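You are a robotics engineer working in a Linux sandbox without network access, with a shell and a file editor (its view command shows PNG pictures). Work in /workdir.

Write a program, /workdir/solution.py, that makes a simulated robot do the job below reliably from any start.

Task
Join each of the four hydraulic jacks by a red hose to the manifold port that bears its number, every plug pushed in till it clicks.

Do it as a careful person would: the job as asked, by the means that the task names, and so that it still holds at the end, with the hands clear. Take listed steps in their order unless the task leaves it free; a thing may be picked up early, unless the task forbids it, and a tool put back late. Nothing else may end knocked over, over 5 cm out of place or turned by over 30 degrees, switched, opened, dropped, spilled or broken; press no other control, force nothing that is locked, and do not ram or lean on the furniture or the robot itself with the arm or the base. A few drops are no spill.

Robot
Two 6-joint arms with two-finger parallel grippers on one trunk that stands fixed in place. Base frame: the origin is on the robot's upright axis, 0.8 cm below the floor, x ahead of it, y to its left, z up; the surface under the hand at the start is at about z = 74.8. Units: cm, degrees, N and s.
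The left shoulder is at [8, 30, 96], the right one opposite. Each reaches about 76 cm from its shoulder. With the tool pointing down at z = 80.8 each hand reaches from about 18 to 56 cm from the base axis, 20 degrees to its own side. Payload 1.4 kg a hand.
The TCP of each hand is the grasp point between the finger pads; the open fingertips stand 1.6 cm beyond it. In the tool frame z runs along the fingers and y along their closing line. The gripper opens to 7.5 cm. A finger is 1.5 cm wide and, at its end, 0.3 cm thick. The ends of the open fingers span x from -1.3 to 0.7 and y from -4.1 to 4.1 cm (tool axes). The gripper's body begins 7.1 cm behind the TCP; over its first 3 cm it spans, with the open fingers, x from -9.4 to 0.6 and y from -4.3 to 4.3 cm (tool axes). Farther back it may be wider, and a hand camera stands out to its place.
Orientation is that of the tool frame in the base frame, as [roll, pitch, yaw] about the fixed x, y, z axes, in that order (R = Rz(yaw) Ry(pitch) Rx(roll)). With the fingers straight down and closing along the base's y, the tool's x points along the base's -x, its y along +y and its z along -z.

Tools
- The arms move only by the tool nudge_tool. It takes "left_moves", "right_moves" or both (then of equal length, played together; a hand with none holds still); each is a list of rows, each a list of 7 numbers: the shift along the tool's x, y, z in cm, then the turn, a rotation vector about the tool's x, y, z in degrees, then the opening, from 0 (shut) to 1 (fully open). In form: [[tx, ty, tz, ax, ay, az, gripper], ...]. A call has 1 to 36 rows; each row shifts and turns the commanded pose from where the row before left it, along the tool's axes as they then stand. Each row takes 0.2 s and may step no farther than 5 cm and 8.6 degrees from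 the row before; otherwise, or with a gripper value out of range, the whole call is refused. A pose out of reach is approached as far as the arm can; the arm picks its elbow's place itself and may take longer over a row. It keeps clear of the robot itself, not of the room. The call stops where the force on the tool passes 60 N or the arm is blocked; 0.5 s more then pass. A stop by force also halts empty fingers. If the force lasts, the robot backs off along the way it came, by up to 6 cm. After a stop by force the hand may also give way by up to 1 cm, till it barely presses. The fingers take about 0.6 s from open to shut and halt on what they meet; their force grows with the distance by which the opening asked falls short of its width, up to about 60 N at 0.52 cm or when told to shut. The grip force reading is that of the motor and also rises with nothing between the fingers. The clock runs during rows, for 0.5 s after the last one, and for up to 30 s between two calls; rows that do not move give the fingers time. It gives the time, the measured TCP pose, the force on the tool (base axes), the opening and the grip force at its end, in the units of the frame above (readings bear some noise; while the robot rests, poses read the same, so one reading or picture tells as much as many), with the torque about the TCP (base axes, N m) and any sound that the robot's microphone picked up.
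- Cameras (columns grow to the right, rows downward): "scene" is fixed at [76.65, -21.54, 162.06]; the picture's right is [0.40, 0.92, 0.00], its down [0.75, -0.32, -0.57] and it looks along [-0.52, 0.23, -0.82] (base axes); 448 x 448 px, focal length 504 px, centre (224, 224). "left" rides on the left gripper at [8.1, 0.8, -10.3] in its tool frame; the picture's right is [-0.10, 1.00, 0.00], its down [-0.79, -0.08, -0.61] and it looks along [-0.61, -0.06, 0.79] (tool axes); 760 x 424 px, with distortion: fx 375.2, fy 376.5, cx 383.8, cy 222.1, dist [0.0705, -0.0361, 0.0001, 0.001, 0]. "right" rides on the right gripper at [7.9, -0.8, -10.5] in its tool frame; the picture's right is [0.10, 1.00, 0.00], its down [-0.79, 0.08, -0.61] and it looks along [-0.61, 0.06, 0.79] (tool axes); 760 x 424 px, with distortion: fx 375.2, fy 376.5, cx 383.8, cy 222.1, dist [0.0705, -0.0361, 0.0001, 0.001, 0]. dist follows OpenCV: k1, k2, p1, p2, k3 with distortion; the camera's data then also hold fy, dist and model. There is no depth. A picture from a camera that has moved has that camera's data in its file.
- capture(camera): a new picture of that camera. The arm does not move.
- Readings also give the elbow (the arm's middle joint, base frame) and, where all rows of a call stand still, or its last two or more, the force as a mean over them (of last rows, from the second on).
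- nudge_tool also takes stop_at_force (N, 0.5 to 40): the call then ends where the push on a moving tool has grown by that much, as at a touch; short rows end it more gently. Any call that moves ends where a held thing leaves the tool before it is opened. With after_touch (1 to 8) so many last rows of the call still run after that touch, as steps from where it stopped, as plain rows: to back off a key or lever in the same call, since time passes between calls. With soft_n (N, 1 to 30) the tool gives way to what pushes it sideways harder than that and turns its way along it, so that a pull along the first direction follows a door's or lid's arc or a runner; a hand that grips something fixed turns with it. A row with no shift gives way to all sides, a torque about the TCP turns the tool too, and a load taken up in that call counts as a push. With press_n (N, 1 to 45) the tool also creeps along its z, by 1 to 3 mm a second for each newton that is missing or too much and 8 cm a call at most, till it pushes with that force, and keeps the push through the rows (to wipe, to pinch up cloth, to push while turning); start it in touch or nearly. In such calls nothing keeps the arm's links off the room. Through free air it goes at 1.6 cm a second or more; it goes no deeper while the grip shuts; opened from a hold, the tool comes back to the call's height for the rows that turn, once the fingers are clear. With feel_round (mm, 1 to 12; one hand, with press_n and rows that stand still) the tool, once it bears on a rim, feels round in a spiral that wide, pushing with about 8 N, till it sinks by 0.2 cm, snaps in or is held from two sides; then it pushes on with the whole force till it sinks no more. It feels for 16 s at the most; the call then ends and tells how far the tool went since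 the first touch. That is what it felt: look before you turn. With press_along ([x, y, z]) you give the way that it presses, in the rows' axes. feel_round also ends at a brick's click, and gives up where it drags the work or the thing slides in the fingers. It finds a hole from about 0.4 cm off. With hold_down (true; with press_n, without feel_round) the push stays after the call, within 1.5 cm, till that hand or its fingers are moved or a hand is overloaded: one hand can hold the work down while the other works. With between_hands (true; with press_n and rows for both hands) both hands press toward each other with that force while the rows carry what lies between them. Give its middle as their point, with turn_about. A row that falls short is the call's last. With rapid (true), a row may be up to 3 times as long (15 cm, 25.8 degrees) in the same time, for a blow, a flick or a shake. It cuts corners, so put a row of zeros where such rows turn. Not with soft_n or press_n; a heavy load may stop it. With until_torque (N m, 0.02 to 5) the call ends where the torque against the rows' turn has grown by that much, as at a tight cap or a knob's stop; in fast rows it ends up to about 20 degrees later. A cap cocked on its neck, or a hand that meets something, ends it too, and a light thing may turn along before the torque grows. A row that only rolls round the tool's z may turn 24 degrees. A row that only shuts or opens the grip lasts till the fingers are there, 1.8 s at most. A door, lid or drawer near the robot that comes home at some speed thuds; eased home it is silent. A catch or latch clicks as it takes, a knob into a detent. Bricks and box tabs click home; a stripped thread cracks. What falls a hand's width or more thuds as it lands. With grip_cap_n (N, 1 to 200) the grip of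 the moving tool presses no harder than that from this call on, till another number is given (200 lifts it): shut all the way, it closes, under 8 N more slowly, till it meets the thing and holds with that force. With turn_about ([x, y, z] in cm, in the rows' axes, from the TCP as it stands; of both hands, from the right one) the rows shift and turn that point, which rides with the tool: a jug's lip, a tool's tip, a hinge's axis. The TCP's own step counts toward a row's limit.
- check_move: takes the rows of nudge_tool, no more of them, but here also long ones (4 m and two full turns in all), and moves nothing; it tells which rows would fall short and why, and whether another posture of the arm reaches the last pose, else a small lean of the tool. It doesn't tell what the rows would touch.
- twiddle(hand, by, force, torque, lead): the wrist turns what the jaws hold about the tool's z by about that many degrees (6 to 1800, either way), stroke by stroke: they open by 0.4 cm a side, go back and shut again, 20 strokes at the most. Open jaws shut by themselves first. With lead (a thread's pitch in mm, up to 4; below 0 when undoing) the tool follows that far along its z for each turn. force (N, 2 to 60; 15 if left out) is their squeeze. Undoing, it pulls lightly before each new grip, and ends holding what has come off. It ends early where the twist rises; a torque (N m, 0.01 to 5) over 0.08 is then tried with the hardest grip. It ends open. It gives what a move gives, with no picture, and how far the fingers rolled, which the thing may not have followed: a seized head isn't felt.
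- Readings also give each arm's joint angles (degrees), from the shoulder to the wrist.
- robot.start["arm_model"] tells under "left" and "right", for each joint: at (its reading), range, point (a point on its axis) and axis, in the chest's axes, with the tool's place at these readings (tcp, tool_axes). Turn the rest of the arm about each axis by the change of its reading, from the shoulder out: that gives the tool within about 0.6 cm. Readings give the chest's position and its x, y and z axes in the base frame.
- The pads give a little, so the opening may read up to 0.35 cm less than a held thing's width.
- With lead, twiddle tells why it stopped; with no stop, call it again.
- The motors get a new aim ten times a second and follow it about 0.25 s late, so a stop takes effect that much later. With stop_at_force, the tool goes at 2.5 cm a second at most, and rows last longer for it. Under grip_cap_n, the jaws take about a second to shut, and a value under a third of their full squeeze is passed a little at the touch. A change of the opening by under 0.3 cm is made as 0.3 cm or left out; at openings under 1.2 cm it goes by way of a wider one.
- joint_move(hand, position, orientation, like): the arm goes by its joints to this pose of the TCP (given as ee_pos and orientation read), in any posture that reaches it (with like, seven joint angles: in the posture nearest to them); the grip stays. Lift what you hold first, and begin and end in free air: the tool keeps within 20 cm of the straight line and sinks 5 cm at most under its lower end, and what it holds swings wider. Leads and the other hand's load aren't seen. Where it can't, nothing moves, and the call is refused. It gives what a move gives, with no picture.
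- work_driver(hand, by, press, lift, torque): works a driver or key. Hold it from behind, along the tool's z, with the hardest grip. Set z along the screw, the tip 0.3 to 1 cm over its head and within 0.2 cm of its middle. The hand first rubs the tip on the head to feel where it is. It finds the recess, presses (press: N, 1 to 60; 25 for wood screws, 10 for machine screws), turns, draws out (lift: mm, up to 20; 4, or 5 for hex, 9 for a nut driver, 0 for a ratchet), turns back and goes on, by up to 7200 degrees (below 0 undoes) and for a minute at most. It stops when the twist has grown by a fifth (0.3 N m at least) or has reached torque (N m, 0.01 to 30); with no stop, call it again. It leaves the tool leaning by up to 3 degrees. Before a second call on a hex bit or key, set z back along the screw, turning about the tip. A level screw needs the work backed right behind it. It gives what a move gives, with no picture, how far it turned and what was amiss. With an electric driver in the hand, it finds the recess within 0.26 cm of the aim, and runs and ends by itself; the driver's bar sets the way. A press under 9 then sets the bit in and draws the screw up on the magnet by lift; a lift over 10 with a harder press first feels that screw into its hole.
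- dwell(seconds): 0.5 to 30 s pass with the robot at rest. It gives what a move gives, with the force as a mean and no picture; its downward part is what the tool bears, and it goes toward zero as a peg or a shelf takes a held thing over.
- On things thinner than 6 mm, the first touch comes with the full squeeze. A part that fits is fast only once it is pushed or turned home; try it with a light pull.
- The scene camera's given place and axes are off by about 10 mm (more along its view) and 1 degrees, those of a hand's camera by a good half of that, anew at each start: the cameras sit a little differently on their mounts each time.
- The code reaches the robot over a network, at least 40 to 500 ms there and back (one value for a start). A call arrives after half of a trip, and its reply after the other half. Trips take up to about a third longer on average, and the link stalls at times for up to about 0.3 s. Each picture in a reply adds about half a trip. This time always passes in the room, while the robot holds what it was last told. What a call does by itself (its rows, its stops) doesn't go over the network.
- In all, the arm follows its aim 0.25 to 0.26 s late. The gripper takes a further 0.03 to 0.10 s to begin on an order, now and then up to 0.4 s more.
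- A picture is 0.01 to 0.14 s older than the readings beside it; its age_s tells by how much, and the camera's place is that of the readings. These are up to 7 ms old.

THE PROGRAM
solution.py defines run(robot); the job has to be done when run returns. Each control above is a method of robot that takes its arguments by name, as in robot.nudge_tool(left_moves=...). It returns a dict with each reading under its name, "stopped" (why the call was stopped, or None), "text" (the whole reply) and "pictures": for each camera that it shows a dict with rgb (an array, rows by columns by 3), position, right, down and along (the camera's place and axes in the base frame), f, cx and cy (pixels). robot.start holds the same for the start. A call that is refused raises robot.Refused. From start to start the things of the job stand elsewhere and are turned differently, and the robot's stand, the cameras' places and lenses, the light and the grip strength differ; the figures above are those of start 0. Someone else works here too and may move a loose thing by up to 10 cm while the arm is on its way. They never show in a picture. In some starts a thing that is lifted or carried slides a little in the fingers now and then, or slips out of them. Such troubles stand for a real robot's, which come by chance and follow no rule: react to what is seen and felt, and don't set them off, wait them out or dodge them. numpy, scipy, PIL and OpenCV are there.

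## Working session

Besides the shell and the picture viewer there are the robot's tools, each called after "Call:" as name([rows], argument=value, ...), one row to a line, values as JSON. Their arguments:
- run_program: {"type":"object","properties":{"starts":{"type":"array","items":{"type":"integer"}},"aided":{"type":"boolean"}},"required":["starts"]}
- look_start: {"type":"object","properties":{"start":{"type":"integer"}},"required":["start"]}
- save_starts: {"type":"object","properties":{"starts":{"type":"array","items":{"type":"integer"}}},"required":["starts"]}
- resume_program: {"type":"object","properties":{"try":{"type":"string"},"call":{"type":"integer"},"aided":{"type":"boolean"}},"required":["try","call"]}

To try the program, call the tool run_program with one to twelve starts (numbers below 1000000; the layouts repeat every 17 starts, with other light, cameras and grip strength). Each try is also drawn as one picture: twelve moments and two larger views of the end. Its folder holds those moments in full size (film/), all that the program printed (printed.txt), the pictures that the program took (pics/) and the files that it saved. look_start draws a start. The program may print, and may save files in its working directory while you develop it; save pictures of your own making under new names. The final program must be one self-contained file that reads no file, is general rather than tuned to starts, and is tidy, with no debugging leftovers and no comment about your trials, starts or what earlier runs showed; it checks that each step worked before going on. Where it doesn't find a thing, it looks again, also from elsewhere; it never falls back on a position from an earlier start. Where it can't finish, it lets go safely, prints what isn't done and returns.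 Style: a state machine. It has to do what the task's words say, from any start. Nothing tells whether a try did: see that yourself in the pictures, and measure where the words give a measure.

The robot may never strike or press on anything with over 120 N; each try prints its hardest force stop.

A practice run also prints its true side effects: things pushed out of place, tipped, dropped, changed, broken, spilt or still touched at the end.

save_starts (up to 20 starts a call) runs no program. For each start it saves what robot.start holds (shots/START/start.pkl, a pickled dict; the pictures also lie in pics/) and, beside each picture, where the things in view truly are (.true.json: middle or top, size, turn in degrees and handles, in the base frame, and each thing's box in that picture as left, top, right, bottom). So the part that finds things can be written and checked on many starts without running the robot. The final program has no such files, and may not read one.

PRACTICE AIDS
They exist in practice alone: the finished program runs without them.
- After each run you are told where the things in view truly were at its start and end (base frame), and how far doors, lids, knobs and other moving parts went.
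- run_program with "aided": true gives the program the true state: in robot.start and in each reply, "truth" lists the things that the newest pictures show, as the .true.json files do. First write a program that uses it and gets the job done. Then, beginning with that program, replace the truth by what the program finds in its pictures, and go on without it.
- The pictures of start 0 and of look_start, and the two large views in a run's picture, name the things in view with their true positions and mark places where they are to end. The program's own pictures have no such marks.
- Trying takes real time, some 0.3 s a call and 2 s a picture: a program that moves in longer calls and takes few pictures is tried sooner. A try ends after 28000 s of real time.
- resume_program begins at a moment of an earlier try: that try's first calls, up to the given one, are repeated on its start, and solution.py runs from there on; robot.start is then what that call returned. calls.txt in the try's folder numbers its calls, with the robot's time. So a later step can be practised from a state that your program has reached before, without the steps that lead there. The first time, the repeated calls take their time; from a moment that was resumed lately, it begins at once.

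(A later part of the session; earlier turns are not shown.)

```bash
cd /workdir && cat dev/cut.sh; cat dev/lay.py; cat dev/pm.py; cat parts/f_hose.py; grep -n "==\|SETBACK\|options\|drag\|chose" runs/020_start6/log.txt | cut -c1-220 | grep -v "== \(carry\|align\|push\|release\|choose\)"
```

```text
#!/bin/bash
# run from to
awk -v a=$2 -v b=$3 '$1>=a && $1<=b' /workdir/runs/$1/log.txt | sed -E 's/ c[0-9]+ / /; s/ +/ /g; s/\[ /[/g; s/ \]/]/g' | cut -c1-${4:-135}
import sys; sys.path.insert(0,'/workdir/dev')
from lg import *
from PIL import Image
def draw(layouts,titles,out='/workdir/v/show.png',cols=4,S=5):
    W,H=int(80*S),int(40*S); ims=[]
    for y,t in zip(layouts,titles):
        im=np.full((H,W,3),255,np.uint8)
        P=lambda p:np.int32(np.stack([(40-np.asarray(p)[...,1])*S,(7-np.asarray(p)[...,0])*S],-1))
        for x in range(-30,6,5): cv2.line(im,tuple(P([x,40])),tuple(P([x,-40])),(230,230,230))
        for k in range(8): cv2.rectangle(im,tuple(P([0,SOCKET_Y[k]+1.3])),tuple(P([3,SOCKET_Y[k]-1.3])),(130,130,130),-1)
        for h,c in zip(y['hoses'],[(200,0,0),(0,0,200),(200,0,200),(0,150,150)]): cv2.polylines(im,[P(h['line'])],False,c,2,cv2.LINE_AA)
        for h in y['hoses']:
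            for T,s,sure in zip(h['plugs'],h['sockets'],h['sure']):
                cv2.line(im,tuple(P(apply(T,-2.75*EX))),tuple(P(apply(T,2.75*EX))),(0,0,0),2)
                cv2.line(im,tuple(P(apply(T,-0.4*EX))),tuple(P(apply(T,0.4*EX))),(0,160,0) if s is not None else (220,170,0) if sure else (190,190,190),int(1.8*S))
                if s is None and T[2,3]>PLUG_Z+0.35: cv2.putText(im,'%.1f'%(T[2,3]-PLUG_Z),tuple(P(T[:3,3])+[8,0]),0,0.35,(0,0,255))
        cv2.putText(im,str(t),(3,13),0,0.42,(0,0,0)); cv2.rectangle(im,(0,0),(W-1,H-1),(0,0,0))
        ims.append(im)
    while len(ims)%cols: ims.append(ims[0]*0+255)
    Image.fromarray(np.vstack([np.hstack(ims[i:i+cols]) for i in range(0,len(ims),cols)])).save(out)
if __name__=='__main__':
    Ls=[];ts=[]
    for r in sys.argv[1:]:
        r,_,sl=r.partition(':'); Y=list(enumerate(state(r)['layouts']))
        if sl: Y=[Y[int(k)] for k in sl.split(',')]
        Ls+=[y for _,y in Y]; ts+=['%s #%d v%s'%(r,k,y['views']) for k,y in Y]
    draw(Ls,ts)
import sys; sys.path.insert(0,'/workdir/dev')
from lg import *
ims=[];labs=[];C={}
for a in sys.argv[1:]:
    r,i=a.split(':'); 
    if r not in C: C[r]=load(r)
    e=C[r][int(i)]; v=getview(e); im=v.rgb[...,::-1].copy()
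    for p in v.project(np.vstack([LABELS,MOUTHS])): cv2.drawMarker(im,tuple(np.int32(p)),(0,0,255),0,7)
    if e['marks'] is not None:
        for p in e['marks'][1]: cv2.circle(im,tuple(np.int32(p)),3,(0,255,0),1)
    if e['held'] is not None: overlay(im,v,e['tool']@e['held'])
    elif e['plug'] is not None: overlay(im,v,e['plug'],(255,0,255))
    ims.append(im); labs.append(a)
sheet(ims,'/workdir/v/show.png',min(2,len(ims)),1.0 if len(ims)<=4 else 0.8,labels=labs,flip=True)


# ---------------------------------------------------------------- which plugs share a hose

HOSE_LENGTH, HOSE_STEP = 37.0, 0.5
HOSE_Z = TABLE_Z + HOSE_RADIUS
HOSE_GAP = 6.0  # between the plugs of a hose that lies at ease
NO_HOSE = 35.0  # what it costs to pair two ends with no hose seen between them
SURE = 15.0  # the lead in cost from which a pairing is trusted


def hose_map(view, plugs):
    """What a step of a hose's middle line costs at each pixel: little on a red ridge, more beside it."""
    colour = cv2.GaussianBlur(view.rgb.astype(np.float32), (0, 0), 0.6)
    red = colour[..., 0] - colour[..., 1]
    stubs = view.project(np.reshape([apply(T, (FERRULE_END - 0.6) * EX) for T in plugs], (-1, 3)))
    table = view.project(np.stack(np.meshgrid(np.arange(-28, -2), np.arange(-25, 25), [TABLE_Z]), -1))
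    low = np.median(sample(red, table[view.sees(table)]))
    usual = np.median(sample(red, stubs[view.sees(stubs)])) - low if view.sees(stubs).any() else 60
    ridge = (red - low) / np.maximum(cv2.dilate(red, np.ones((25, 25))) - low, max(0.6 * usual, 10))
    cost = 3 * np.clip(0.95 - ridge, 0, 1) ** 1.5
    off_table = red < 0.35 * low
    cost[off_table | (view.clear == 0)] = 0.5
    cost[[0, -1]] = cost[:, [0, -1]] = 0.5
    return cost


def sag(length):
    """The share of a plug's height over the table that its hose still has after some length."""
    return 1 / (1 + (np.maximum(length, 0) / 9) ** 3)


def follow_hose(view, plug, others):
    """Follows the hose that leaves a plug, by a beam search. Gives what it costs to end at each of the others."""
    turns = np.array([-28, -18, -10, -4, 0, 4, 10, 18, 28])
    start = apply(plug, FERRULE_END * EX)
    ends = np.array([apply(T, FERRULE_END * EX) for T in others])
    ends_at, ends_way = ends[:, 0] + 1j * ends[:, 1], np.array([heading(T) for T in others])
    way = np.full(5, heading(plug) + 180)
    at = complex(*start[:2]) + 1j * np.exp(1j * np.radians(way)) * np.linspace(-0.4, 0.4, 5)
    cost, best = np.zeros(5), np.full(len(others), NO_HOSE)
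    trail, paths, heights = at[:, None], [None] * len(others), [start[2]]
    for length in np.arange(HOSE_STEP, 1.25 * HOSE_LENGTH, HOSE_STEP):
        before = np.repeat(at, len(turns))
        way = (way[:, None] + turns).ravel()
        at = before + HOSE_STEP * np.exp(1j * np.radians(way))
        height = HOSE_Z + 0.1 + (start[2] - HOSE_Z) * sag(length) + (ends[:, 2].min() - HOSE_Z) * sag(HOSE_LENGTH - length)
        line = np.stack([(before + at) / 2, at])
        seen = sample(view.hose_cost, view.project(np.stack([line.real, line.imag, height + 0 * line.real], -1)))
        cost = (cost[:, None] + (turns / 16) ** 2).ravel() + seen.mean(0) - 0.1
        order = np.argsort(cost)
        cells = np.rint(at.real * 5) + 1000 * np.rint(at.imag * 5) + 1e6 * np.rint(way % 360 / 8)
        order = order[np.sort(np.unique(cells[order], return_index=True)[1])][:700]
        at, way, cost = at[order], way[order], cost[order]
        trail = np.c_[trail[order // len(turns)], at]
        heights.append(height)
        arrival = (cost[:, None] + np.abs((at[:, None] - ends_at) / 0.6) ** 2 + (wrap(way[:, None] - ends_way) / 20) ** 2
                   + 5 * np.log1p(((length - HOSE_LENGTH) / 1.2) ** 2))
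        for j in np.flatnonzero(arrival.min(0) < best):
            path = trail[arrival[:, j].argmin()]
            best[j], paths[j] = arrival[:, j].min(), np.c_[path.real, path.imag, heights]
    return best, paths


def pairings(items):
    """All ways to split an even number of items into pairs."""
    if not items:
        yield []
    for k in range(1, len(items)):
        for rest in pairings(items[1:k] + items[k + 1:]):
            yield [(items[0], items[k])] + rest


def hairpin(first, second):
    """The likely middle line of a hose between two plugs."""
    t = np.linspace(0, 1, 200)[:, None]
    for handle in np.arange(4, 30):
        a, b, c, d = (apply(T, (FERRULE_END - back) * EX) for T, back in
                      ((first, 0), (first, handle), (second, handle), (second, 0)))
        curve = (1 - t) ** 3 * a + 3 * t * (1 - t) * ((1 - t) * b + t * c) + t ** 3 * d
        run = np.r_[0, np.cumsum(np.linalg.norm(np.diff(curve, axis=0), axis=1))]
        if run[-1] > HOSE_LENGTH - 1:
            break
    lengths = np.arange(0, run[-1], HOSE_STEP)
    heights = HOSE_Z + (a[2] - HOSE_Z) * sag(lengths) + (d[2] - HOSE_Z) * sag(run[-1] - lengths)
    return np.c_[np.interp(lengths, run, curve[:, 0]), np.interp(lengths, run, curve[:, 1]), heights]


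class Hose:
    """A hose's middle line and, for its left and its right end: the plug's pose, its socket (None while it is loose)
    and whether it surely belongs to this hose (None where the plug was not seen and its pose is a guess)."""

    def __init__(self, plugs, sockets, sure=(True, True), line=None):
        line = hairpin(*plugs) if line is None else line
        way = np.unwrap(np.arctan2(*np.diff(line, axis=0).T[1::-1]))
        order = 1 if way[-1] > way[0] else -1
        self.plugs, self.sockets, self.sure = (list(both)[::order] for both in (plugs, sockets, sure))
        self.line = line[::order]

    def loose_ends(self):
        return [end for end in (0, 1) if self.sockets[end] is None]

    def line_from(self, end):
        return self.line[::-1] if end else self.line

    def after(self, end, socket):
        """The hose as it is likely to lie with an end in a socket. It tries to keep its bend, so a loose other end
        is pulled along where it is left far behind, and pushed on a little where it is in the way."""
        plugs, sockets, sure = list(self.plugs), list(self.sockets), [True, True]
        plugs[end], sockets[end] = seated_pose(socket), socket
        if sockets[1 - end] is None:
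            side = 1 if end else -1
            gap = np.interp(side * (plugs[1 - end][1, 3] - SOCKET_Y[socket]),
                            [-6, 0, 3, 6, 11, 20, 28], [-1.3, 2.2, 4.8, 8, 11.5, 17.5, 18.5])
            turn = np.interp(gap, [-1, 5, 9, 12, 15], [-32, -3, 14, 25, 54])
            place = [np.interp(gap, [8, 12, 15], [-2.3, -6, -10]), SOCKET_Y[socket] + side * gap, PLUG_Z]
            plugs[1 - end], sure[1 - end] = pose(rot(EZ * side * turn), place), None
        return Hose(plugs, sockets, sure)


def gather(sightings):
    """Tells which plugs of different views are the same. Gives for each plug its pose and quality by view, best first."""
    plugs = []
    for view, found in sightings:
        gaps = np.array([[min(3, plug_gap(T, nearest_sight(plug))) for plug in plugs] for T, _ in found])
        same = dict(zip(*linear_sum_assignment(gaps.reshape(len(found), len(plugs)))))
        for k, fit in enumerate(found):
            if k in same and gaps[k, same[k]] < 3:
                plugs[same[k]][view] = fit
            else:
                plugs.append({view: fit})
    return sorted(plugs, key=lambda plug: -sum(quality - 0.5 for _, quality in plug.values()))


def nearest_sight(plug):
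    return plug[min(plug, key=lambda view: np.linalg.norm((view.T - plug[view][0])[:3, 3]))][0]


class Layout:
    """The plugs, and which of them share a hose.

    sightings holds views, each with the loose plugs found in it; before is the layout as it last was."""

    def __init__(self, sightings, seated, partner, before):
        count, plugs = 8 - len(seated), gather(sightings)
        self.surplus = sum(max(quality for _, quality in plug.values()) > 0.72 for plug in plugs) - count
        self.missing = max(0, count - len(plugs))
        self.sockets = [None] * len(plugs[:count]) + [socket for socket in sorted(seated) if partner[socket] not in seated]
        fixed = [seated_pose(socket) for socket in self.sockets if socket is not None]
        self.ends = [nearest_sight(plug) for plug in plugs[:count]] + fixed
        self.cost = np.zeros((len(self.ends) + self.missing,) * 2)
        self.cost[len(self.ends) - len(fixed):len(self.ends), len(self.ends) - len(fixed):len(self.ends)] = 2 * SURE
        places = np.reshape([T[:2, 3] for T in self.ends], (-1, 2))
        self.cost[:len(places), :len(places)] += 0.5 * np.maximum(cdist(places, places) - 18, 0)
        self.lines = {}
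        for view, _ in sightings:
            self.trace(view, [plug[view][0] if view in plug else T for plug, T in zip(plugs[:count], self.ends)] + fixed)
        if self.ends and before is not None and before.ends:
            self.recall(before)
        self.ranked = sorted(((sum(self.cost[pair] for pair in pairs), dict(pairs + [pair[::-1] for pair in pairs]))
                              for pairs in pairings(list(range(len(self.cost))))), key=lambda entry: entry[0])
        self.mate = self.ranked[0][1]
        self.hoses = [self.hose(i, j) for i, j in self.mate.items() if i < j and i < len(self.ends)]
        self.hoses += [joined_hose([view for view, _ in sightings], (socket, partner[socket]))
                       for socket in seated if IS_JACK[socket] and partner[socket] in seated]

    def trace(self, view, ends):
        """Adds what one view tells; its own places of the plugs fit its picture best."""
        cost = np.full(self.cost.shape, NO_HOSE)
        for i, end in enumerate(ends):
            cost[i, :len(ends)], lines = follow_hose(view, end, ends)
            for j, line in enumerate(lines):
                rank = cost[i, j] + np.linalg.norm((view.T - end)[:3, 3])
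                if line is not None and rank < self.lines.get((i, j), (np.inf,))[0]:
                    self.lines[i, j] = rank, line
        self.cost += (cost + cost.T) / 2

    def recall(self, before):
        """Adds what is known from before about plugs that lie about where they did."""
        change = 2 * np.log1p(np.square([[plug_gap(T, U) for U in before.ends] for T in self.ends]))
        count, size = len(before.ends), len(self.ends)
        known = np.array([[0.6 * min(before.doubt(i, j), 25) for j in range(count)] for i in range(count)])
        self.cost[:size, :size] += (change[:, None, :, None] + known + change[None, :, None, :]).min((2, 3))

    def note_move(self, old, new):
        """Notes that a plug was brought somewhere else."""
        self.ends[int(np.argmin([plug_gap(old, T) for T in self.ends]))] = new

    def doubt(self, i, j):
        """How much worse than the best the best pairing is that joins two ends."""
        return next((cost for cost, mate in self.ranked if mate[i] == j), np.inf) - self.ranked[0][0]

    def sure(self, i):
        """Whether it is plain which seated plug, if any, shares this end's hose."""
        seated = [j for j, socket in enumerate(self.sockets) if socket is not None]
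        rivals = range(len(self.cost)) if self.mate[i] in seated else seated
        return all(self.doubt(i, j) > SURE for j in rivals if j != self.mate[i])

    def hose(self, i, j):
        if j >= len(self.ends):
            unseen = self.ends[i] @ pose(None, -np.sign(self.ends[i][1, 3]) * HOSE_GAP * EY)
            unseen[2, 3] = PLUG_Z
            return Hose((self.ends[i], unseen), (self.sockets[i], None), (self.sure(i), None))
        line = self.lines[j, i][1] if (j, i) in self.lines else self.lines[i, j][1][::-1] if (i, j) in self.lines else None
        return Hose(*zip(*[(self.ends[k], self.sockets[k], self.sure(k)) for k in (j, i)]), line)


def joined_hose(views, sockets):
    """A hose that is seated at both ends, as the nearest view shows it."""
    first, second = map(seated_pose, sockets)
    view = min(views, key=lambda view: np.linalg.norm((2 * view.T - first - second)[:3, 3]))
    return Hose((first, second), sockets, line=follow_hose(view, first, [second])[1][0])
1:    0 c0 v-1 == locate left None
5:   53 c38 v7 == survey left None
9:   70 c47 v9 options [(1, 'l', 68, 0, (0, 30)), (4, 'r', 68, 0, (0, 30)), (5, 'r', 76, 39, (0, 30)), (6, 'r', 78, 40, (0, 30)), (3, 'l', 97, 0, (0, 30)), (2, 'l', 130, 2, (-12, 30)), (0, 'l', 132, 0, (0, 30)), (7, 'r',
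10:   70 c47 v9 chose [-14.     9.02  -3.83] 43 for 1
11:   70 c47 v9 == grasp right 1
40:  129 c85 v24 == survey left 1
43:  135 c89 v25 options [(2, 'l', 20, 0, (0, 30)), (5, 'r', 24, 0, (0, 30)), (4, 'r', 24, 0, (0, 30)), (6, 'r', 25, 0, (0, 30)), (3, 'l', 77, 0, (0, 30)), (7, 'r', 90, 0, (0, 30)), (0, 'l', 102, 0, (0, 30))]
44:  135 c89 v25 chose [-6.79  3.3  -3.94] -12 for 2
45:  135 c89 v25 == grasp left 2
75:  191 c128 v41 == survey left 2
78:  197 c132 v42 options [(5, 'r', 18, 0, (0, 30)), (3, 'l', 18, 0, (0, 30)), (4, 'r', 18, 0, (0, 30)), (6, 'r', 19, 0, (0, 30)), (7, 'r', 86, 0, (0, 30)), (0, 'l', 98, 0, (0, 30))]
79:  197 c132 v42 chose [ -9.47 -10.73  -3.87] -38 for 5
80:  197 c132 v42 == grasp left 5
110:  255 c171 v57 == survey right 5
114:  271 c180 v59 options [(6, 'r', 17, 0, (0, 30)), (3, 'l', 21, 0, (0, 30)), (4, 'r', 21, 0, (0, 30)), (0, 'l', 100, 0, (0, 30)), (7, 'r', 103, 0, (0, 30))]
115:  271 c180 v59 chose [ -4.75 -19.1   -3.84] -34 for 6
116:  271 c180 v59 == grasp left 6
147:  331 c222 v76 == survey right 6
151:  347 c231 v78 options [(3, 'l', 15, 0, (0, 30)), (4, 'r', 15, 0, (0, 30)), (7, 'r', 96, 0, (0, 30)), (0, 'l', 96, 0, (0, 30))]
152:  347 c231 v78 chose [-5.94 20.78 -3.89] 37 for 3
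153:  347 c231 v78 == grasp left 3
182:  404 c269 v93 == survey left 3
185:  410 c273 v94 options [(0, 'l', 19, 6, (12, 36)), (4, 'r', 22, 0, (0, 30)), (7, 'r', 102, 0, (0, 30))]
186:  410 c273 v94 chose [-4.05 13.3  -3.81] 25 for 0
187:  410 c273 v94 == grasp left 0
199:  438 c289 v99 SETBACK the fingers did not get down to the plug
200:  438 c289 v99 == survey left 0
203:  444 c293 v100 options [(4, 'r', 20, 0, (0, 30)), (0, 'l', 16, 4, (12, 36)), (7, 'r', 100, 0, (0, 30))]
204:  444 c293 v100 chose [ -5.77 -23.04  -3.82] -12 for 4
205:  444 c293 v100 == grasp left 4
275:  566 c391 v145 == survey right 4
283:  627 c420 v151 options [(7, 'r', 71, 40, (0, 30)), (0, 'l', 69, 6, (12, 36))]
284:  627 c420 v151 chose [ -7.41 -16.68  -3.89] -43 for 7
285:  627 c420 v151 == drag left 7
286:  637 c421 v151 drag right [-12.61 -11.97  -3.29] [180.  30. 137.] to [-16.61 -10.47  -3.29] [ 0.  0. 30.]
293:  658 c433 v153 SETBACK a plug could not be pulled clear
294:  658 c433 v153 == survey right 7
298:  674 c442 v155 options [(7, 'r', 70, 40, (0, 30)), (0, 'l', 68, 5, (12, 36))]
299:  674 c442 v155 chose [ -8.04 -17.2   -3.77] -47 for 7
300:  674 c442 v155 == drag left 7
301:  682 c443 v155 drag right [-13.67 -11.5   -3.29] [180.  30. 137.] to [-20.67  -8.5   -3.29] [ 0.  0. 30.]
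310:  702 c455 v157 SETBACK a plug could not be pulled clear
311:  702 c455 v157 == survey right 7
314:  708 c459 v158 options [(7, 'r', 29, 9, (0, 36)), (0, 'l', 29, 10, (24, 30))]
315:  708 c459 v158 chose [ -8.57 -18.09  -3.68] -51 for 7
316:  708 c459 v158 == grasp right 7
330:  747 c482 v165 SETBACK the fingers did not get down to the plug
331:  747 c482 v165 == survey right 7
334:  753 c486 v166 options [(0, 'l', 74, 11, (12, 36)), (7, 'r', 75, 40, (0, 30))]
335:  753 c486 v166 chose [-3.45 13.25 -3.81] 22 for 0
336:  753 c486 v166 == grasp right 0
342:  775 c497 v168 SETBACK the fingers did not get down to the plug
343:  775 c497 v168 == survey left 0
347:  790 c506 v170 options [(7, 'r', 74, 40, (0, 30)), (0, 'l', 72, 9, (12, 36))]
348:  790 c506 v170 chose [ -7.62 -18.22  -3.78] -51 for 7
349:  790 c506 v170 == grasp right 7
359:  816 c520 v174 SETBACK the fingers did not get down to the plug
360:  816 c520 v174 == survey right 7
363:  821 c524 v175 options [(7, 'r', 30, 8, (0, 36)), (0, 'l', 30, 12, (12, 36))]
364:  821 c524 v175 chose [ -7.51 -18.52  -3.74] -48 for 7
365:  821 c524 v175 == grasp right 7
371:  842 c534 v177 SETBACK the fingers did not get down to the plug
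372:  842 c534 v177 == survey right 7
376:  857 c543 v179 options [(0, 'l', 31, 9, (12, 36)), (7, 'r', 31, 12, (-12, 36))]
377:  857 c543 v179 chose [-3.26 12.99 -3.86] 24 for 0
378:  857 c543 v179 == drag left 0
379:  857 c543 v179 drag left [-6.29 11.67 -3.29] [-180.     30.   -156.45] to [-10.29  11.67  -3.29] [  0.     0.   -23.55]
386:  882 c555 v181 SETBACK a plug could not be pulled clear
387:  882 c555 v181 == survey left 0
391:  898 c564 v183 options [(0, 'l', 32, 7, (0, 30)), (7, 'r', 33, 16, (-24, 30))]
392:  898 c564 v183 chose [-5.09 14.2  -3.83] 31 for 0
393:  898 c564 v183 == grasp right 0
405:  926 c581 v188 SETBACK the fingers did not get down to the plug
406:  926 c581 v188 == survey left 0
410:  941 c590 v190 options [(7, 'r', 25, 8, (0, 36)), (0, 'l', 25, 7, (0, 30))]
411:  941 c590 v190 chose [ -7.54 -18.48  -3.72] -48 for 7
412:  941 c590 v190 == grasp right 7
444:  996 c630 v206 == survey right 7
447: 1002 c634 v207 options [(0, 'l', 59, 40, (0, 30))]
448: 1002 c634 v207 chose [-5.04 14.28 -3.87] 30 for 0
449: 1002 c634 v207 == drag right 0
450: 1008 c635 v207 drag left [-9.32 11.88 -3.29] [-180.   30. -152.] to [-16.32  11.88  -3.29] [  0.     0.   -29.66]
457: 1029 c647 v209 SETBACK a plug could not be pulled clear
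458: 1029 c647 v209 == survey left 0
461: 1034 c651 v210 options [(0, 'l', 61, 41, (-12, 30))]
462: 1034 c651 v210 chose [-6.67 16.51 -3.83] 40 for 0
463: 1034 c651 v210 == grasp left 0
478: 1066 c673 v219 == recover left 0
481: 1082 c681 v219 SETBACK the plug was not held well
```

```bash
cd /workdir && python dev/lay.py 020_start6
```

```text
(no output)
```

View /workdir/v/show.png

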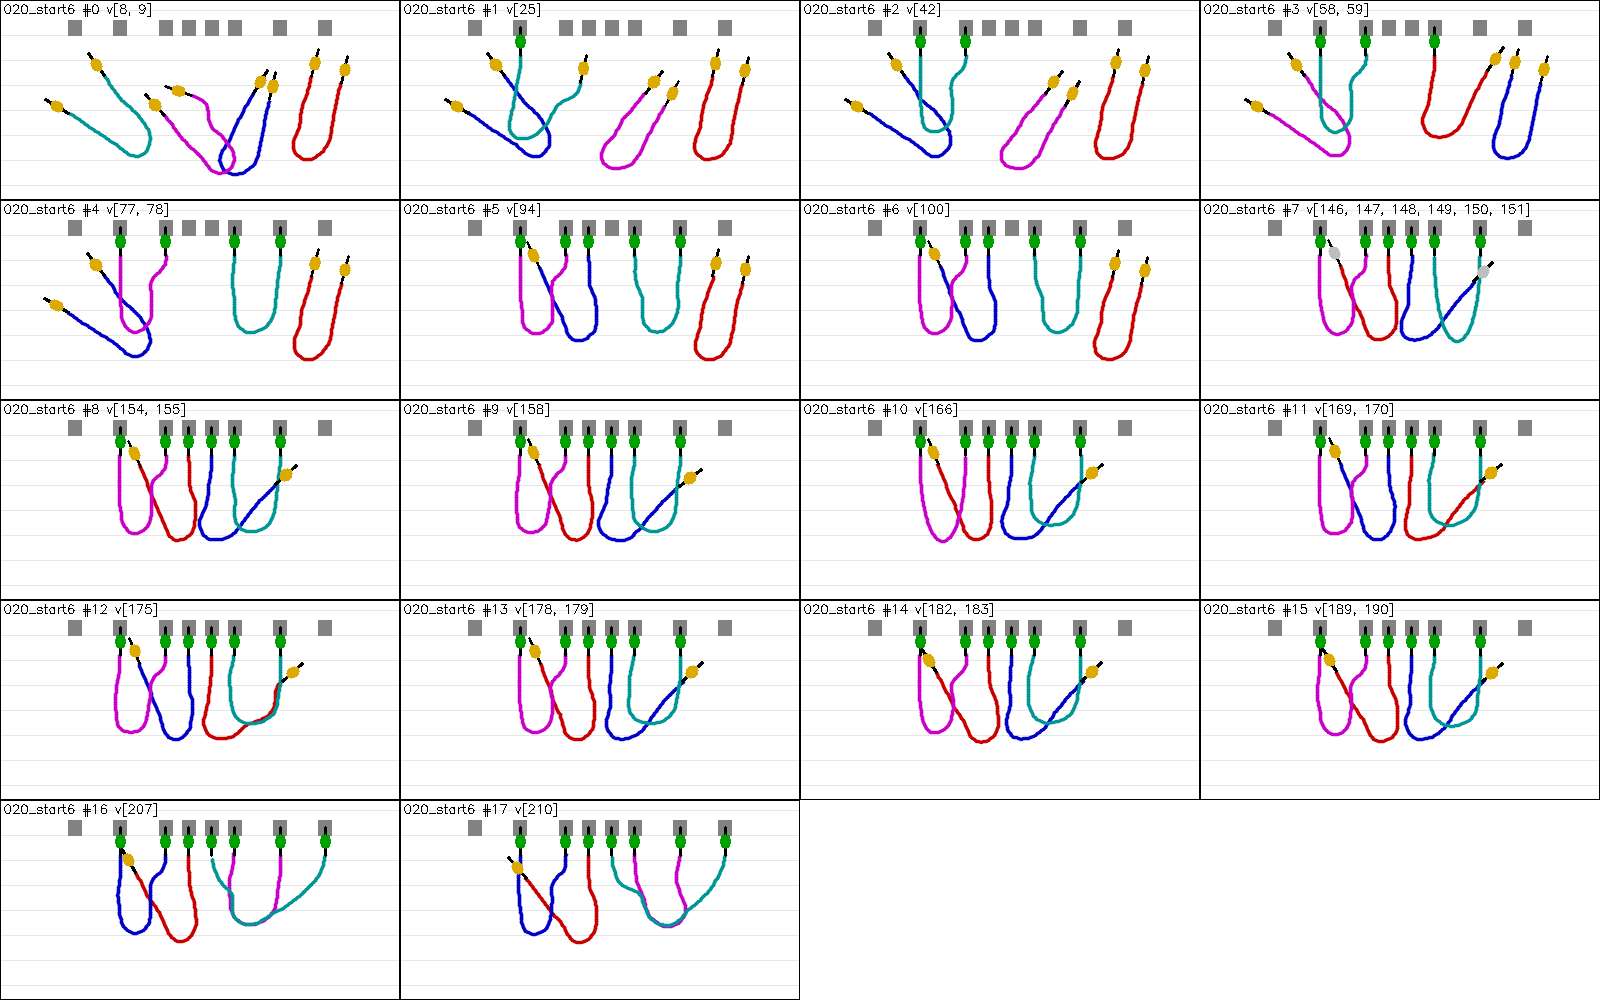

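```bash
cd /workdir && python dev/lay.py 020_start8 && grep  "SETBACK\|options\| drag \|chose\|pinched" runs/020_start8/log.txt | cut -c1-200 | grep -v "== "
```

```text
   58 c47 v9 options [(5, 'r', 22, 0, (0, 30)), (1, 'l', 22, 0, (0, 30)), (6, 'r', 24, 0, (0, 30)), (4, 'r', 28, 0, (0, 30)), (3, 'l', 34, 0, (0, 30)), (0, 'l', 72, 0, (0, 30)), (2, 'l', 100, 0, (0, 3
   58 c47 v9 chose [ -8.14 -12.59  -3.9 ] 15 for 5
  120 c94 v26 options [(6, 'r', 21, 0, (0, 30)), (1, 'l', 25, 0, (0, 30)), (4, 'r', 27, 0, (0, 30)), (3, 'l', 36, 0, (0, 30)), (0, 'l', 76, 0, (0, 30)), (2, 'l', 102, 0, (0, 30)), (7, 'r', 102, 0, (0,
  120 c94 v26 chose [ -4.31 -17.11  -3.9 ] -24 for 6
  185 c145 v45 options [(1, 'l', 19, 0, (0, 30)), (4, 'r', 21, 0, (0, 30)), (3, 'l', 31, 0, (0, 30)), (0, 'l', 72, 0, (0, 30)), (2, 'l', 99, 0, (0, 30)), (7, 'r', 99, 0, (0, 30))]
  185 c145 v45 chose [-9.44  4.92 -3.89] 27 for 1
  235 c188 v62 options [(2, 'l', 17, 0, (0, 30)), (4, 'r', 21, 0, (0, 30)), (3, 'l', 75, 0, (0, 30)), (7, 'r', 99, 0, (0, 30)), (0, 'l', 100, 0, (0, 30))]
  235 c188 v62 chose [-7.9   2.11 -3.87] -43 for 2
  287 c233 v80 options [(3, 'l', 14, 0, (0, 30)), (4, 'r', 14, 0, (0, 30)), (7, 'r', 95, 0, (0, 30)), (0, 'l', 96, 0, (0, 30))]
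  287 c233 v80 chose [-7.28 19.94 -3.87] 27 for 3
  346 c287 v102 options [(0, 'l', 66, 39, (0, 30)), (4, 'r', 67, 0, (0, 30)), (7, 'r', 148, 0, (0, 30))]
  346 c287 v102 chose [-12.29  17.37  -3.85] 63 for 0
  346 c287 v102 drag left [-16.44  10.5   -3.29] [-180.   30. -124.] to [-23.44   7.5   -3.29] [  0.   0. -30.]
  370 c300 v105    pinched 0.62
  376 c303 v105 SETBACK a plug could not be pulled clear
  381 c307 v106 options [(0, 'l', 65, 38, (0, 30)), (4, 'r', 66, 0, (0, 30)), (7, 'r', 147, 0, (0, 30))]
  381 c307 v106 chose [-12.31  17.69  -3.84] 63 for 0
  381 c307 v106 drag left [-16.45  10.61  -3.29] [-180.   30. -122.] to [-23.45   7.61  -3.29] [  0.   0. -30.]
  407 c322 v110    pinched 0.65
  413 c325 v110 SETBACK a plug could not be pulled clear
  427 c334 v112 options [(0, 'l', 67, 40, (0, 30)), (4, 'r', 67, 0, (0, 30)), (7, 'r', 148, 0, (0, 30))]
  427 c334 v112 chose [-11.57  16.46  -3.78] 58 for 0
  456 c351 v116 SETBACK the fingers did not get down to the plug
  461 c355 v117 options [(4, 'r', 69, 0, (0, 30)), (0, 'l', 68, 42, (-12, 30)), (7, 'r', 150, 0, (0, 30))]
  461 c355 v117 chose [ -9.77 -28.03  -3.84] -11 for 4
  564 c422 v138 options [(7, 'r', 118, 39, (0, 30)), (0, 'l', 118, 41, (-12, 30))]
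  564 c422 v138 chose [-11.6  -18.17  -3.85] -59 for 7
  574 c423 v138 drag right [-15.36 -12.13  -3.29] [-180.   30.  124.] to [-22.36  -9.13  -3.29] [ 0.  0. 30.]
  586 c432 v140    pinched 0.62
  592 c435 v140 SETBACK a plug could not be pulled clear
  648 c464 v146 options [(7, 'r', 71, 7, (0, 30)), (0, 'l', 73, 41, (-12, 30))]
  648 c464 v146 chose [-11.71 -18.11  -3.77] -61 for 7
  659 c465 v146 drag right [-16.23 -10.48  -3.29] [180.  30. 128.] to [-23.23 -16.48  -3.29] [ 0.  0. 30.]
  672 c476 v149    pinched 0.6
  677 c479 v149 SETBACK a plug could not be pulled clear
  734 c508 v155 options [(7, 'r', 66, 2, (0, 30)), (0, 'l', 68, 41, (-12, 30))]
  734 c508 v155 chose [-11.79 -19.33  -4.02] -61 for 7
  744 c509 v155 drag right [-15.56 -12.79  -3.29] [180.  30. 123.] to [-22.56  -8.29  -3.29] [ 0.  0. 30.]
  768 c528 v161    pinched 0.6
  773 c531 v161 SETBACK a plug could not be pulled clear
  830 c560 v167 options [(7, 'r', 136, 45, (0, 36)), (0, 'l', 136, 44, (0, 30))]
  830 c560 v167 chose [-6.32 15.9  -3.63] 39 for 7
  830 c560 v167 drag left [-10.29  12.83  -3.29] [ 180.   30. -144.] to [-11.29  21.83  -3.29] [  0.     0.   -16.85]
  854 c575 v172    pinched 0.62
  861 c578 v172 SETBACK a plug could not be pulled clear
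  913 c607 v178 options [(7, 'r', 93, 17, (0, 36)), (0, 'l', 95, 44, (0, 30))]
  913 c607 v178 chose [-6.25 18.63 -3.76] 45 for 7
  922 c608 v178 drag left [-16.21  10.46  -3.29] [ 180.   30. -141.] to [-23.21  16.46  -3.29] [  0.   0. -30.]
  934 c617 v180    pinched 0.65
  938 c620 v180 SETBACK a plug could not be pulled clear
  990 c649 v186 options [(7, 'r', 88, 11, (0, 36)), (0, 'l', 89, 44, (0, 30))]
  990 c649 v186 chose [-8.18 19.1  -3.72] 52 for 7
  999 c650 v186 drag left [-13.63  13.44  -3.29] [-180.   30. -137.] to [-14.63  22.44  -3.29] [  0.     0.   -29.69]
 1012 c659 v188    pinched 0.65
 1018 c662 v188 SETBACK a plug could not be pulled clear
 1072 c691 v194 options [(7, 'r', 93, 16, (0, 36)), (0, 'l', 94, 44, (0, 30))]
 1072 c691 v194 chose [-6.76 18.41 -3.9 ] 44 for 7
 1081 c692 v194 drag left [-16.42  10.13  -3.29] [-180.   30. -137.] to [-23.42  16.13  -3.29] [  0.     0.   -28.69]
 1093 c701 v196    pinched 0.6
 1098 c704 v196 SETBACK a plug could not be pulled clear
 1154 c733 v202 options [(7, 'r', 99, 22, (24, 36)), (0, 'l', 100, 44, (0, 30))]
 1154 c733 v202 chose [-6.86 18.2  -3.94] 44 for 7
 1163 c734 v202 drag left [-15.94  10.34  -3.29] [ 180.   30. -140.] to [-22.94  16.34  -3.29] [  0.     0.   -28.53]
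 1175 c743 v204    pinched 0.62
 1179 c746 v204 SETBACK a plug could not be pulled clear
```

View /workdir/v/show.png

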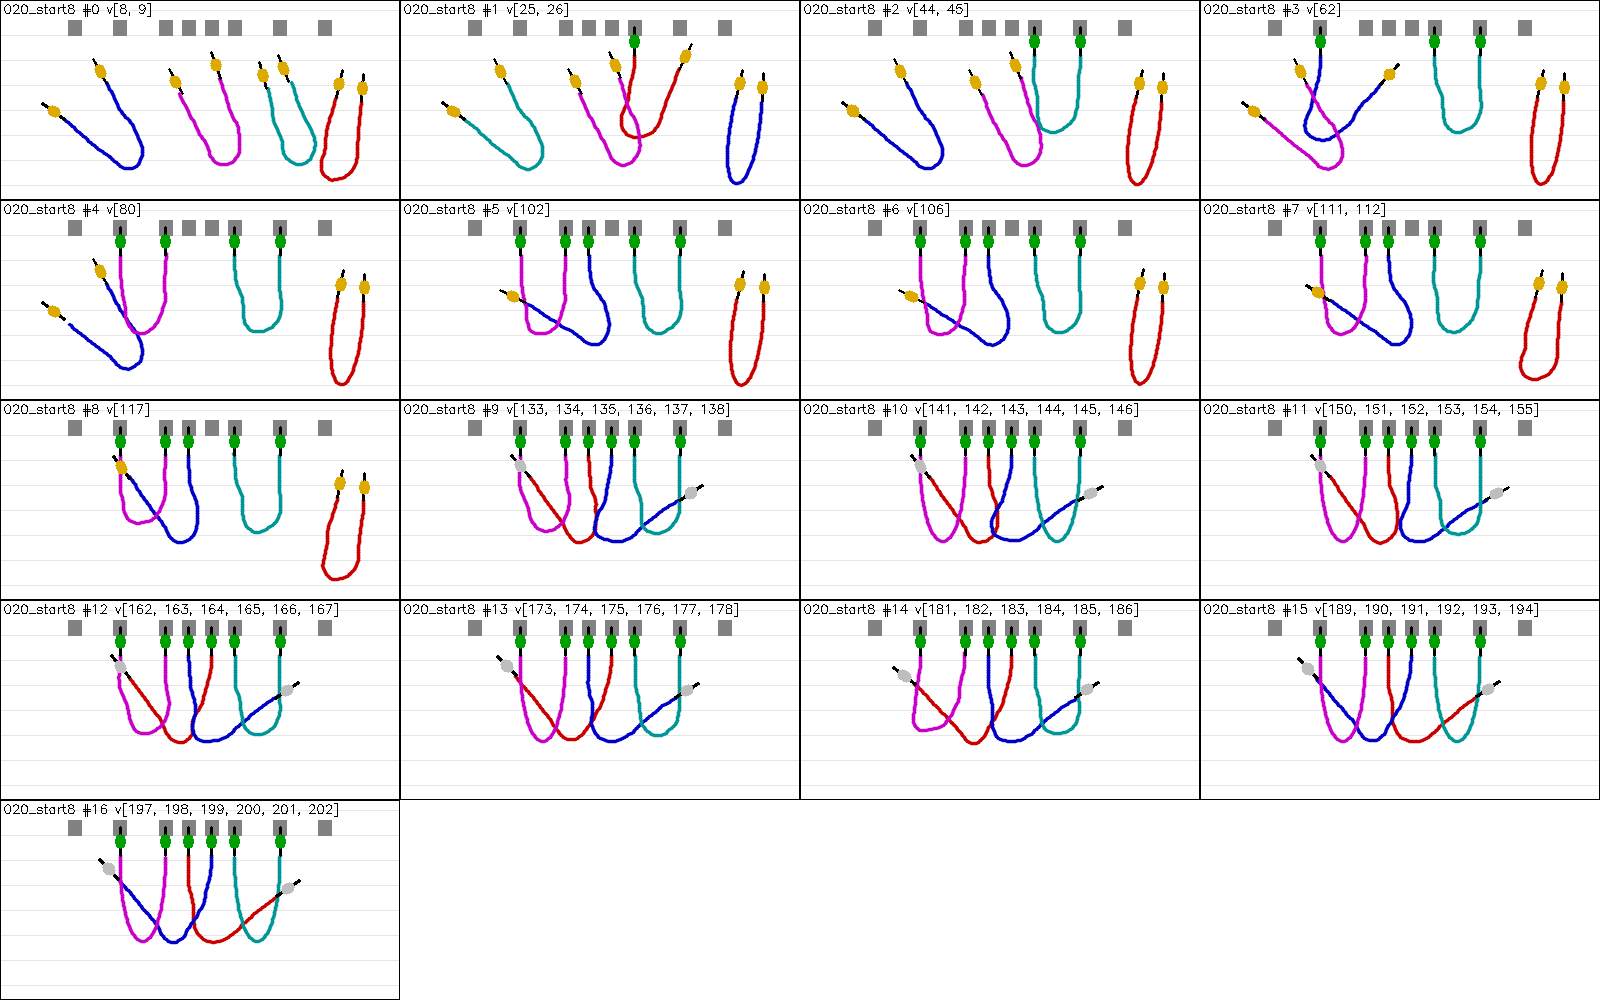

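```bash
cd /workdir && python dev/lay.py 020_start16 && grep  "SETBACK\| drag \|chose\|pinched\|MISS" runs/020_start16/log.txt | cut -c1-200 | grep -v "== "; cat dev/t_mate.py; ls runs
```

```text
   53 c47 v9 chose [-8.91 -9.66 -3.9 ] 14 for 6
   97 c84 v23 chose [-2.26 -5.96 -3.84] 8 for 5
  134 c111 v31 SETBACK the plug was not held well
  138 c115 v32 chose [-5.14 17.82 -3.95] -6 for 3
  195 c161 v48 chose [-8.34 17.46 -3.95] 48 for 0
  252 c211 v66 chose [-3.16 -5.16 -3.8 ] 23 for 5
  299 c254 v83 chose [-10.46 -24.08  -3.94] -65 for 4
  358 c310 v105 chose [ -3.98 -13.25  -3.91] -23 for 7
  377 c321 v107 SETBACK the fingers did not get down to the plug
  381 c325 v108 chose [-9.34  5.89 -3.96] 18 for 1
  388 c326 v108 drag left [-13.87   4.34  -3.29] [ 180.     30.   -161.71] to [-17.87   4.34  -3.29] [  0.     0.   -18.03]
  402 c337 v111    pinched 0.6
  406 c340 v111 SETBACK a plug could not be pulled clear
  416 c349 v113 chose [-10.81   4.95  -3.98] 11 for 1
  434 c360 v115 SETBACK the fingers did not get down to the plug
  438 c364 v116 chose [ -3.66 -12.96  -3.92] -18 for 7
  485 c405 v131 chose [-11.34   4.76  -3.9 ] 7 for 1
  505 c418 v134 SETBACK the fingers did not get down to the plug
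  509 c422 v135 chose [-11.19   3.86  -3.81] 8 for 1
  598 c523 v183 MISS 1
  634 c564 v201 chose [-6.9   2.66 -3.85] -37 for 2
  669 c595 v210 SETBACK the plug was not held well
  674 c599 v211 chose [-7.24  2.26 -3.87] -41 for 2
  690 c611 v214 SETBACK the fingers did not get down to the plug
  694 c615 v215 chose [-7.29  2.32 -3.84] -40 for 2
  694 c615 v215 drag left [-9.83  4.42 -3.29] [180.    30.   140.48] to [-10.83   1.42  -3.29] [ 0.  0. 30.]
  708 c624 v217    pinched 1.14
  713 c627 v217 SETBACK a plug could not be pulled clear
  718 c631 v218 chose [-8.03  0.8  -3.81] -46 for 2
  757 c677 v239 MISS 2
  780 c709 v255 MISS 2
  804 c743 v272 MISS 2
  825 c773 v287 MISS 2
  849 c807 v304 MISS 2
  886 c845 v319 SETBACK the plug was not held well
  890 c849 v320 chose [-7.71  0.96 -3.83] -44 for 2
import sys; sys.path.insert(0,'/workdir/dev')
from lg import *
rows=[]
for r in sys.argv[1:]:
    Y=state(r)['layouts']
    for a,b in zip(Y,Y[1:]):
        new=b['seated']-a['seated']
        if len(new)!=1: continue
        s=new.pop()
        hb=[h for h in b['hoses'] if s in h['sockets'] and None in h['sockets']]
        if not hb: continue
        hb=hb[0]; m=hb['plugs'][hb['sockets'].index(None)]
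        loose_b=[T for h in b['hoses'] if h is not hb for T,k in zip(h['plugs'],h['sockets']) if k is None]
        ha=[h for h in a['hoses'] if h['sockets']==[None,None]]
        if not ha: continue
        h=max(ha,key=lambda h:sum(min([plug_gap(T,U) for U in loose_b]+[5]) for T in h['plugs']))
        side=-1 if s in (0,1,4,5) else 1
        end=1 if side==1 else 0
        p0,m0=h['plugs'][end],h['plugs'][1-end]
        rows.append((side*(m0[1,3]-SOCKET_Y[s]),'%s s%d mate0 gap %5.1f x %5.1f hd %4.0f (own gap %4.1f) -> gap %5.1f x %5.1f hd %4.0f'%(r[-8:],s,side*(m0[1,3]-SOCKET_Y[s]),m0[0,3],side*heading(m0),side*(m0-p0)[1,3],side*(m[1,3]-SOCKET_Y[s]),m[0,3],side*heading(m))))
for _,t in sorted(rows): print(t)
002_start0
003_start0
004_start0
004_start11
004_start12
004_start2
004_start3
005_start0
006_start0
007_start0
008_start0
008_start1
008_start2
008_start3
008_start4
008_start5
008_start6
008_start7
008_start8
009_start10
009_start11
009_start12
009_start13
009_start14
009_start15
009_start16
009_start9
010_start0
010_start12
011_start0
011_start12
012_start0
013_start0
014_start0
014_start12
014_start16
014_start6
015_start0
016_start0
017_start0
017_start12
017_start5
017_start9
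018_start5
019_start1
019_start12
019_start2
019_start3
019_start4
019_start5
020_start1
020_start10
020_start11
020_start13
020_start14
020_start15
020_start16
020_start6
020_start7
020_start8
```

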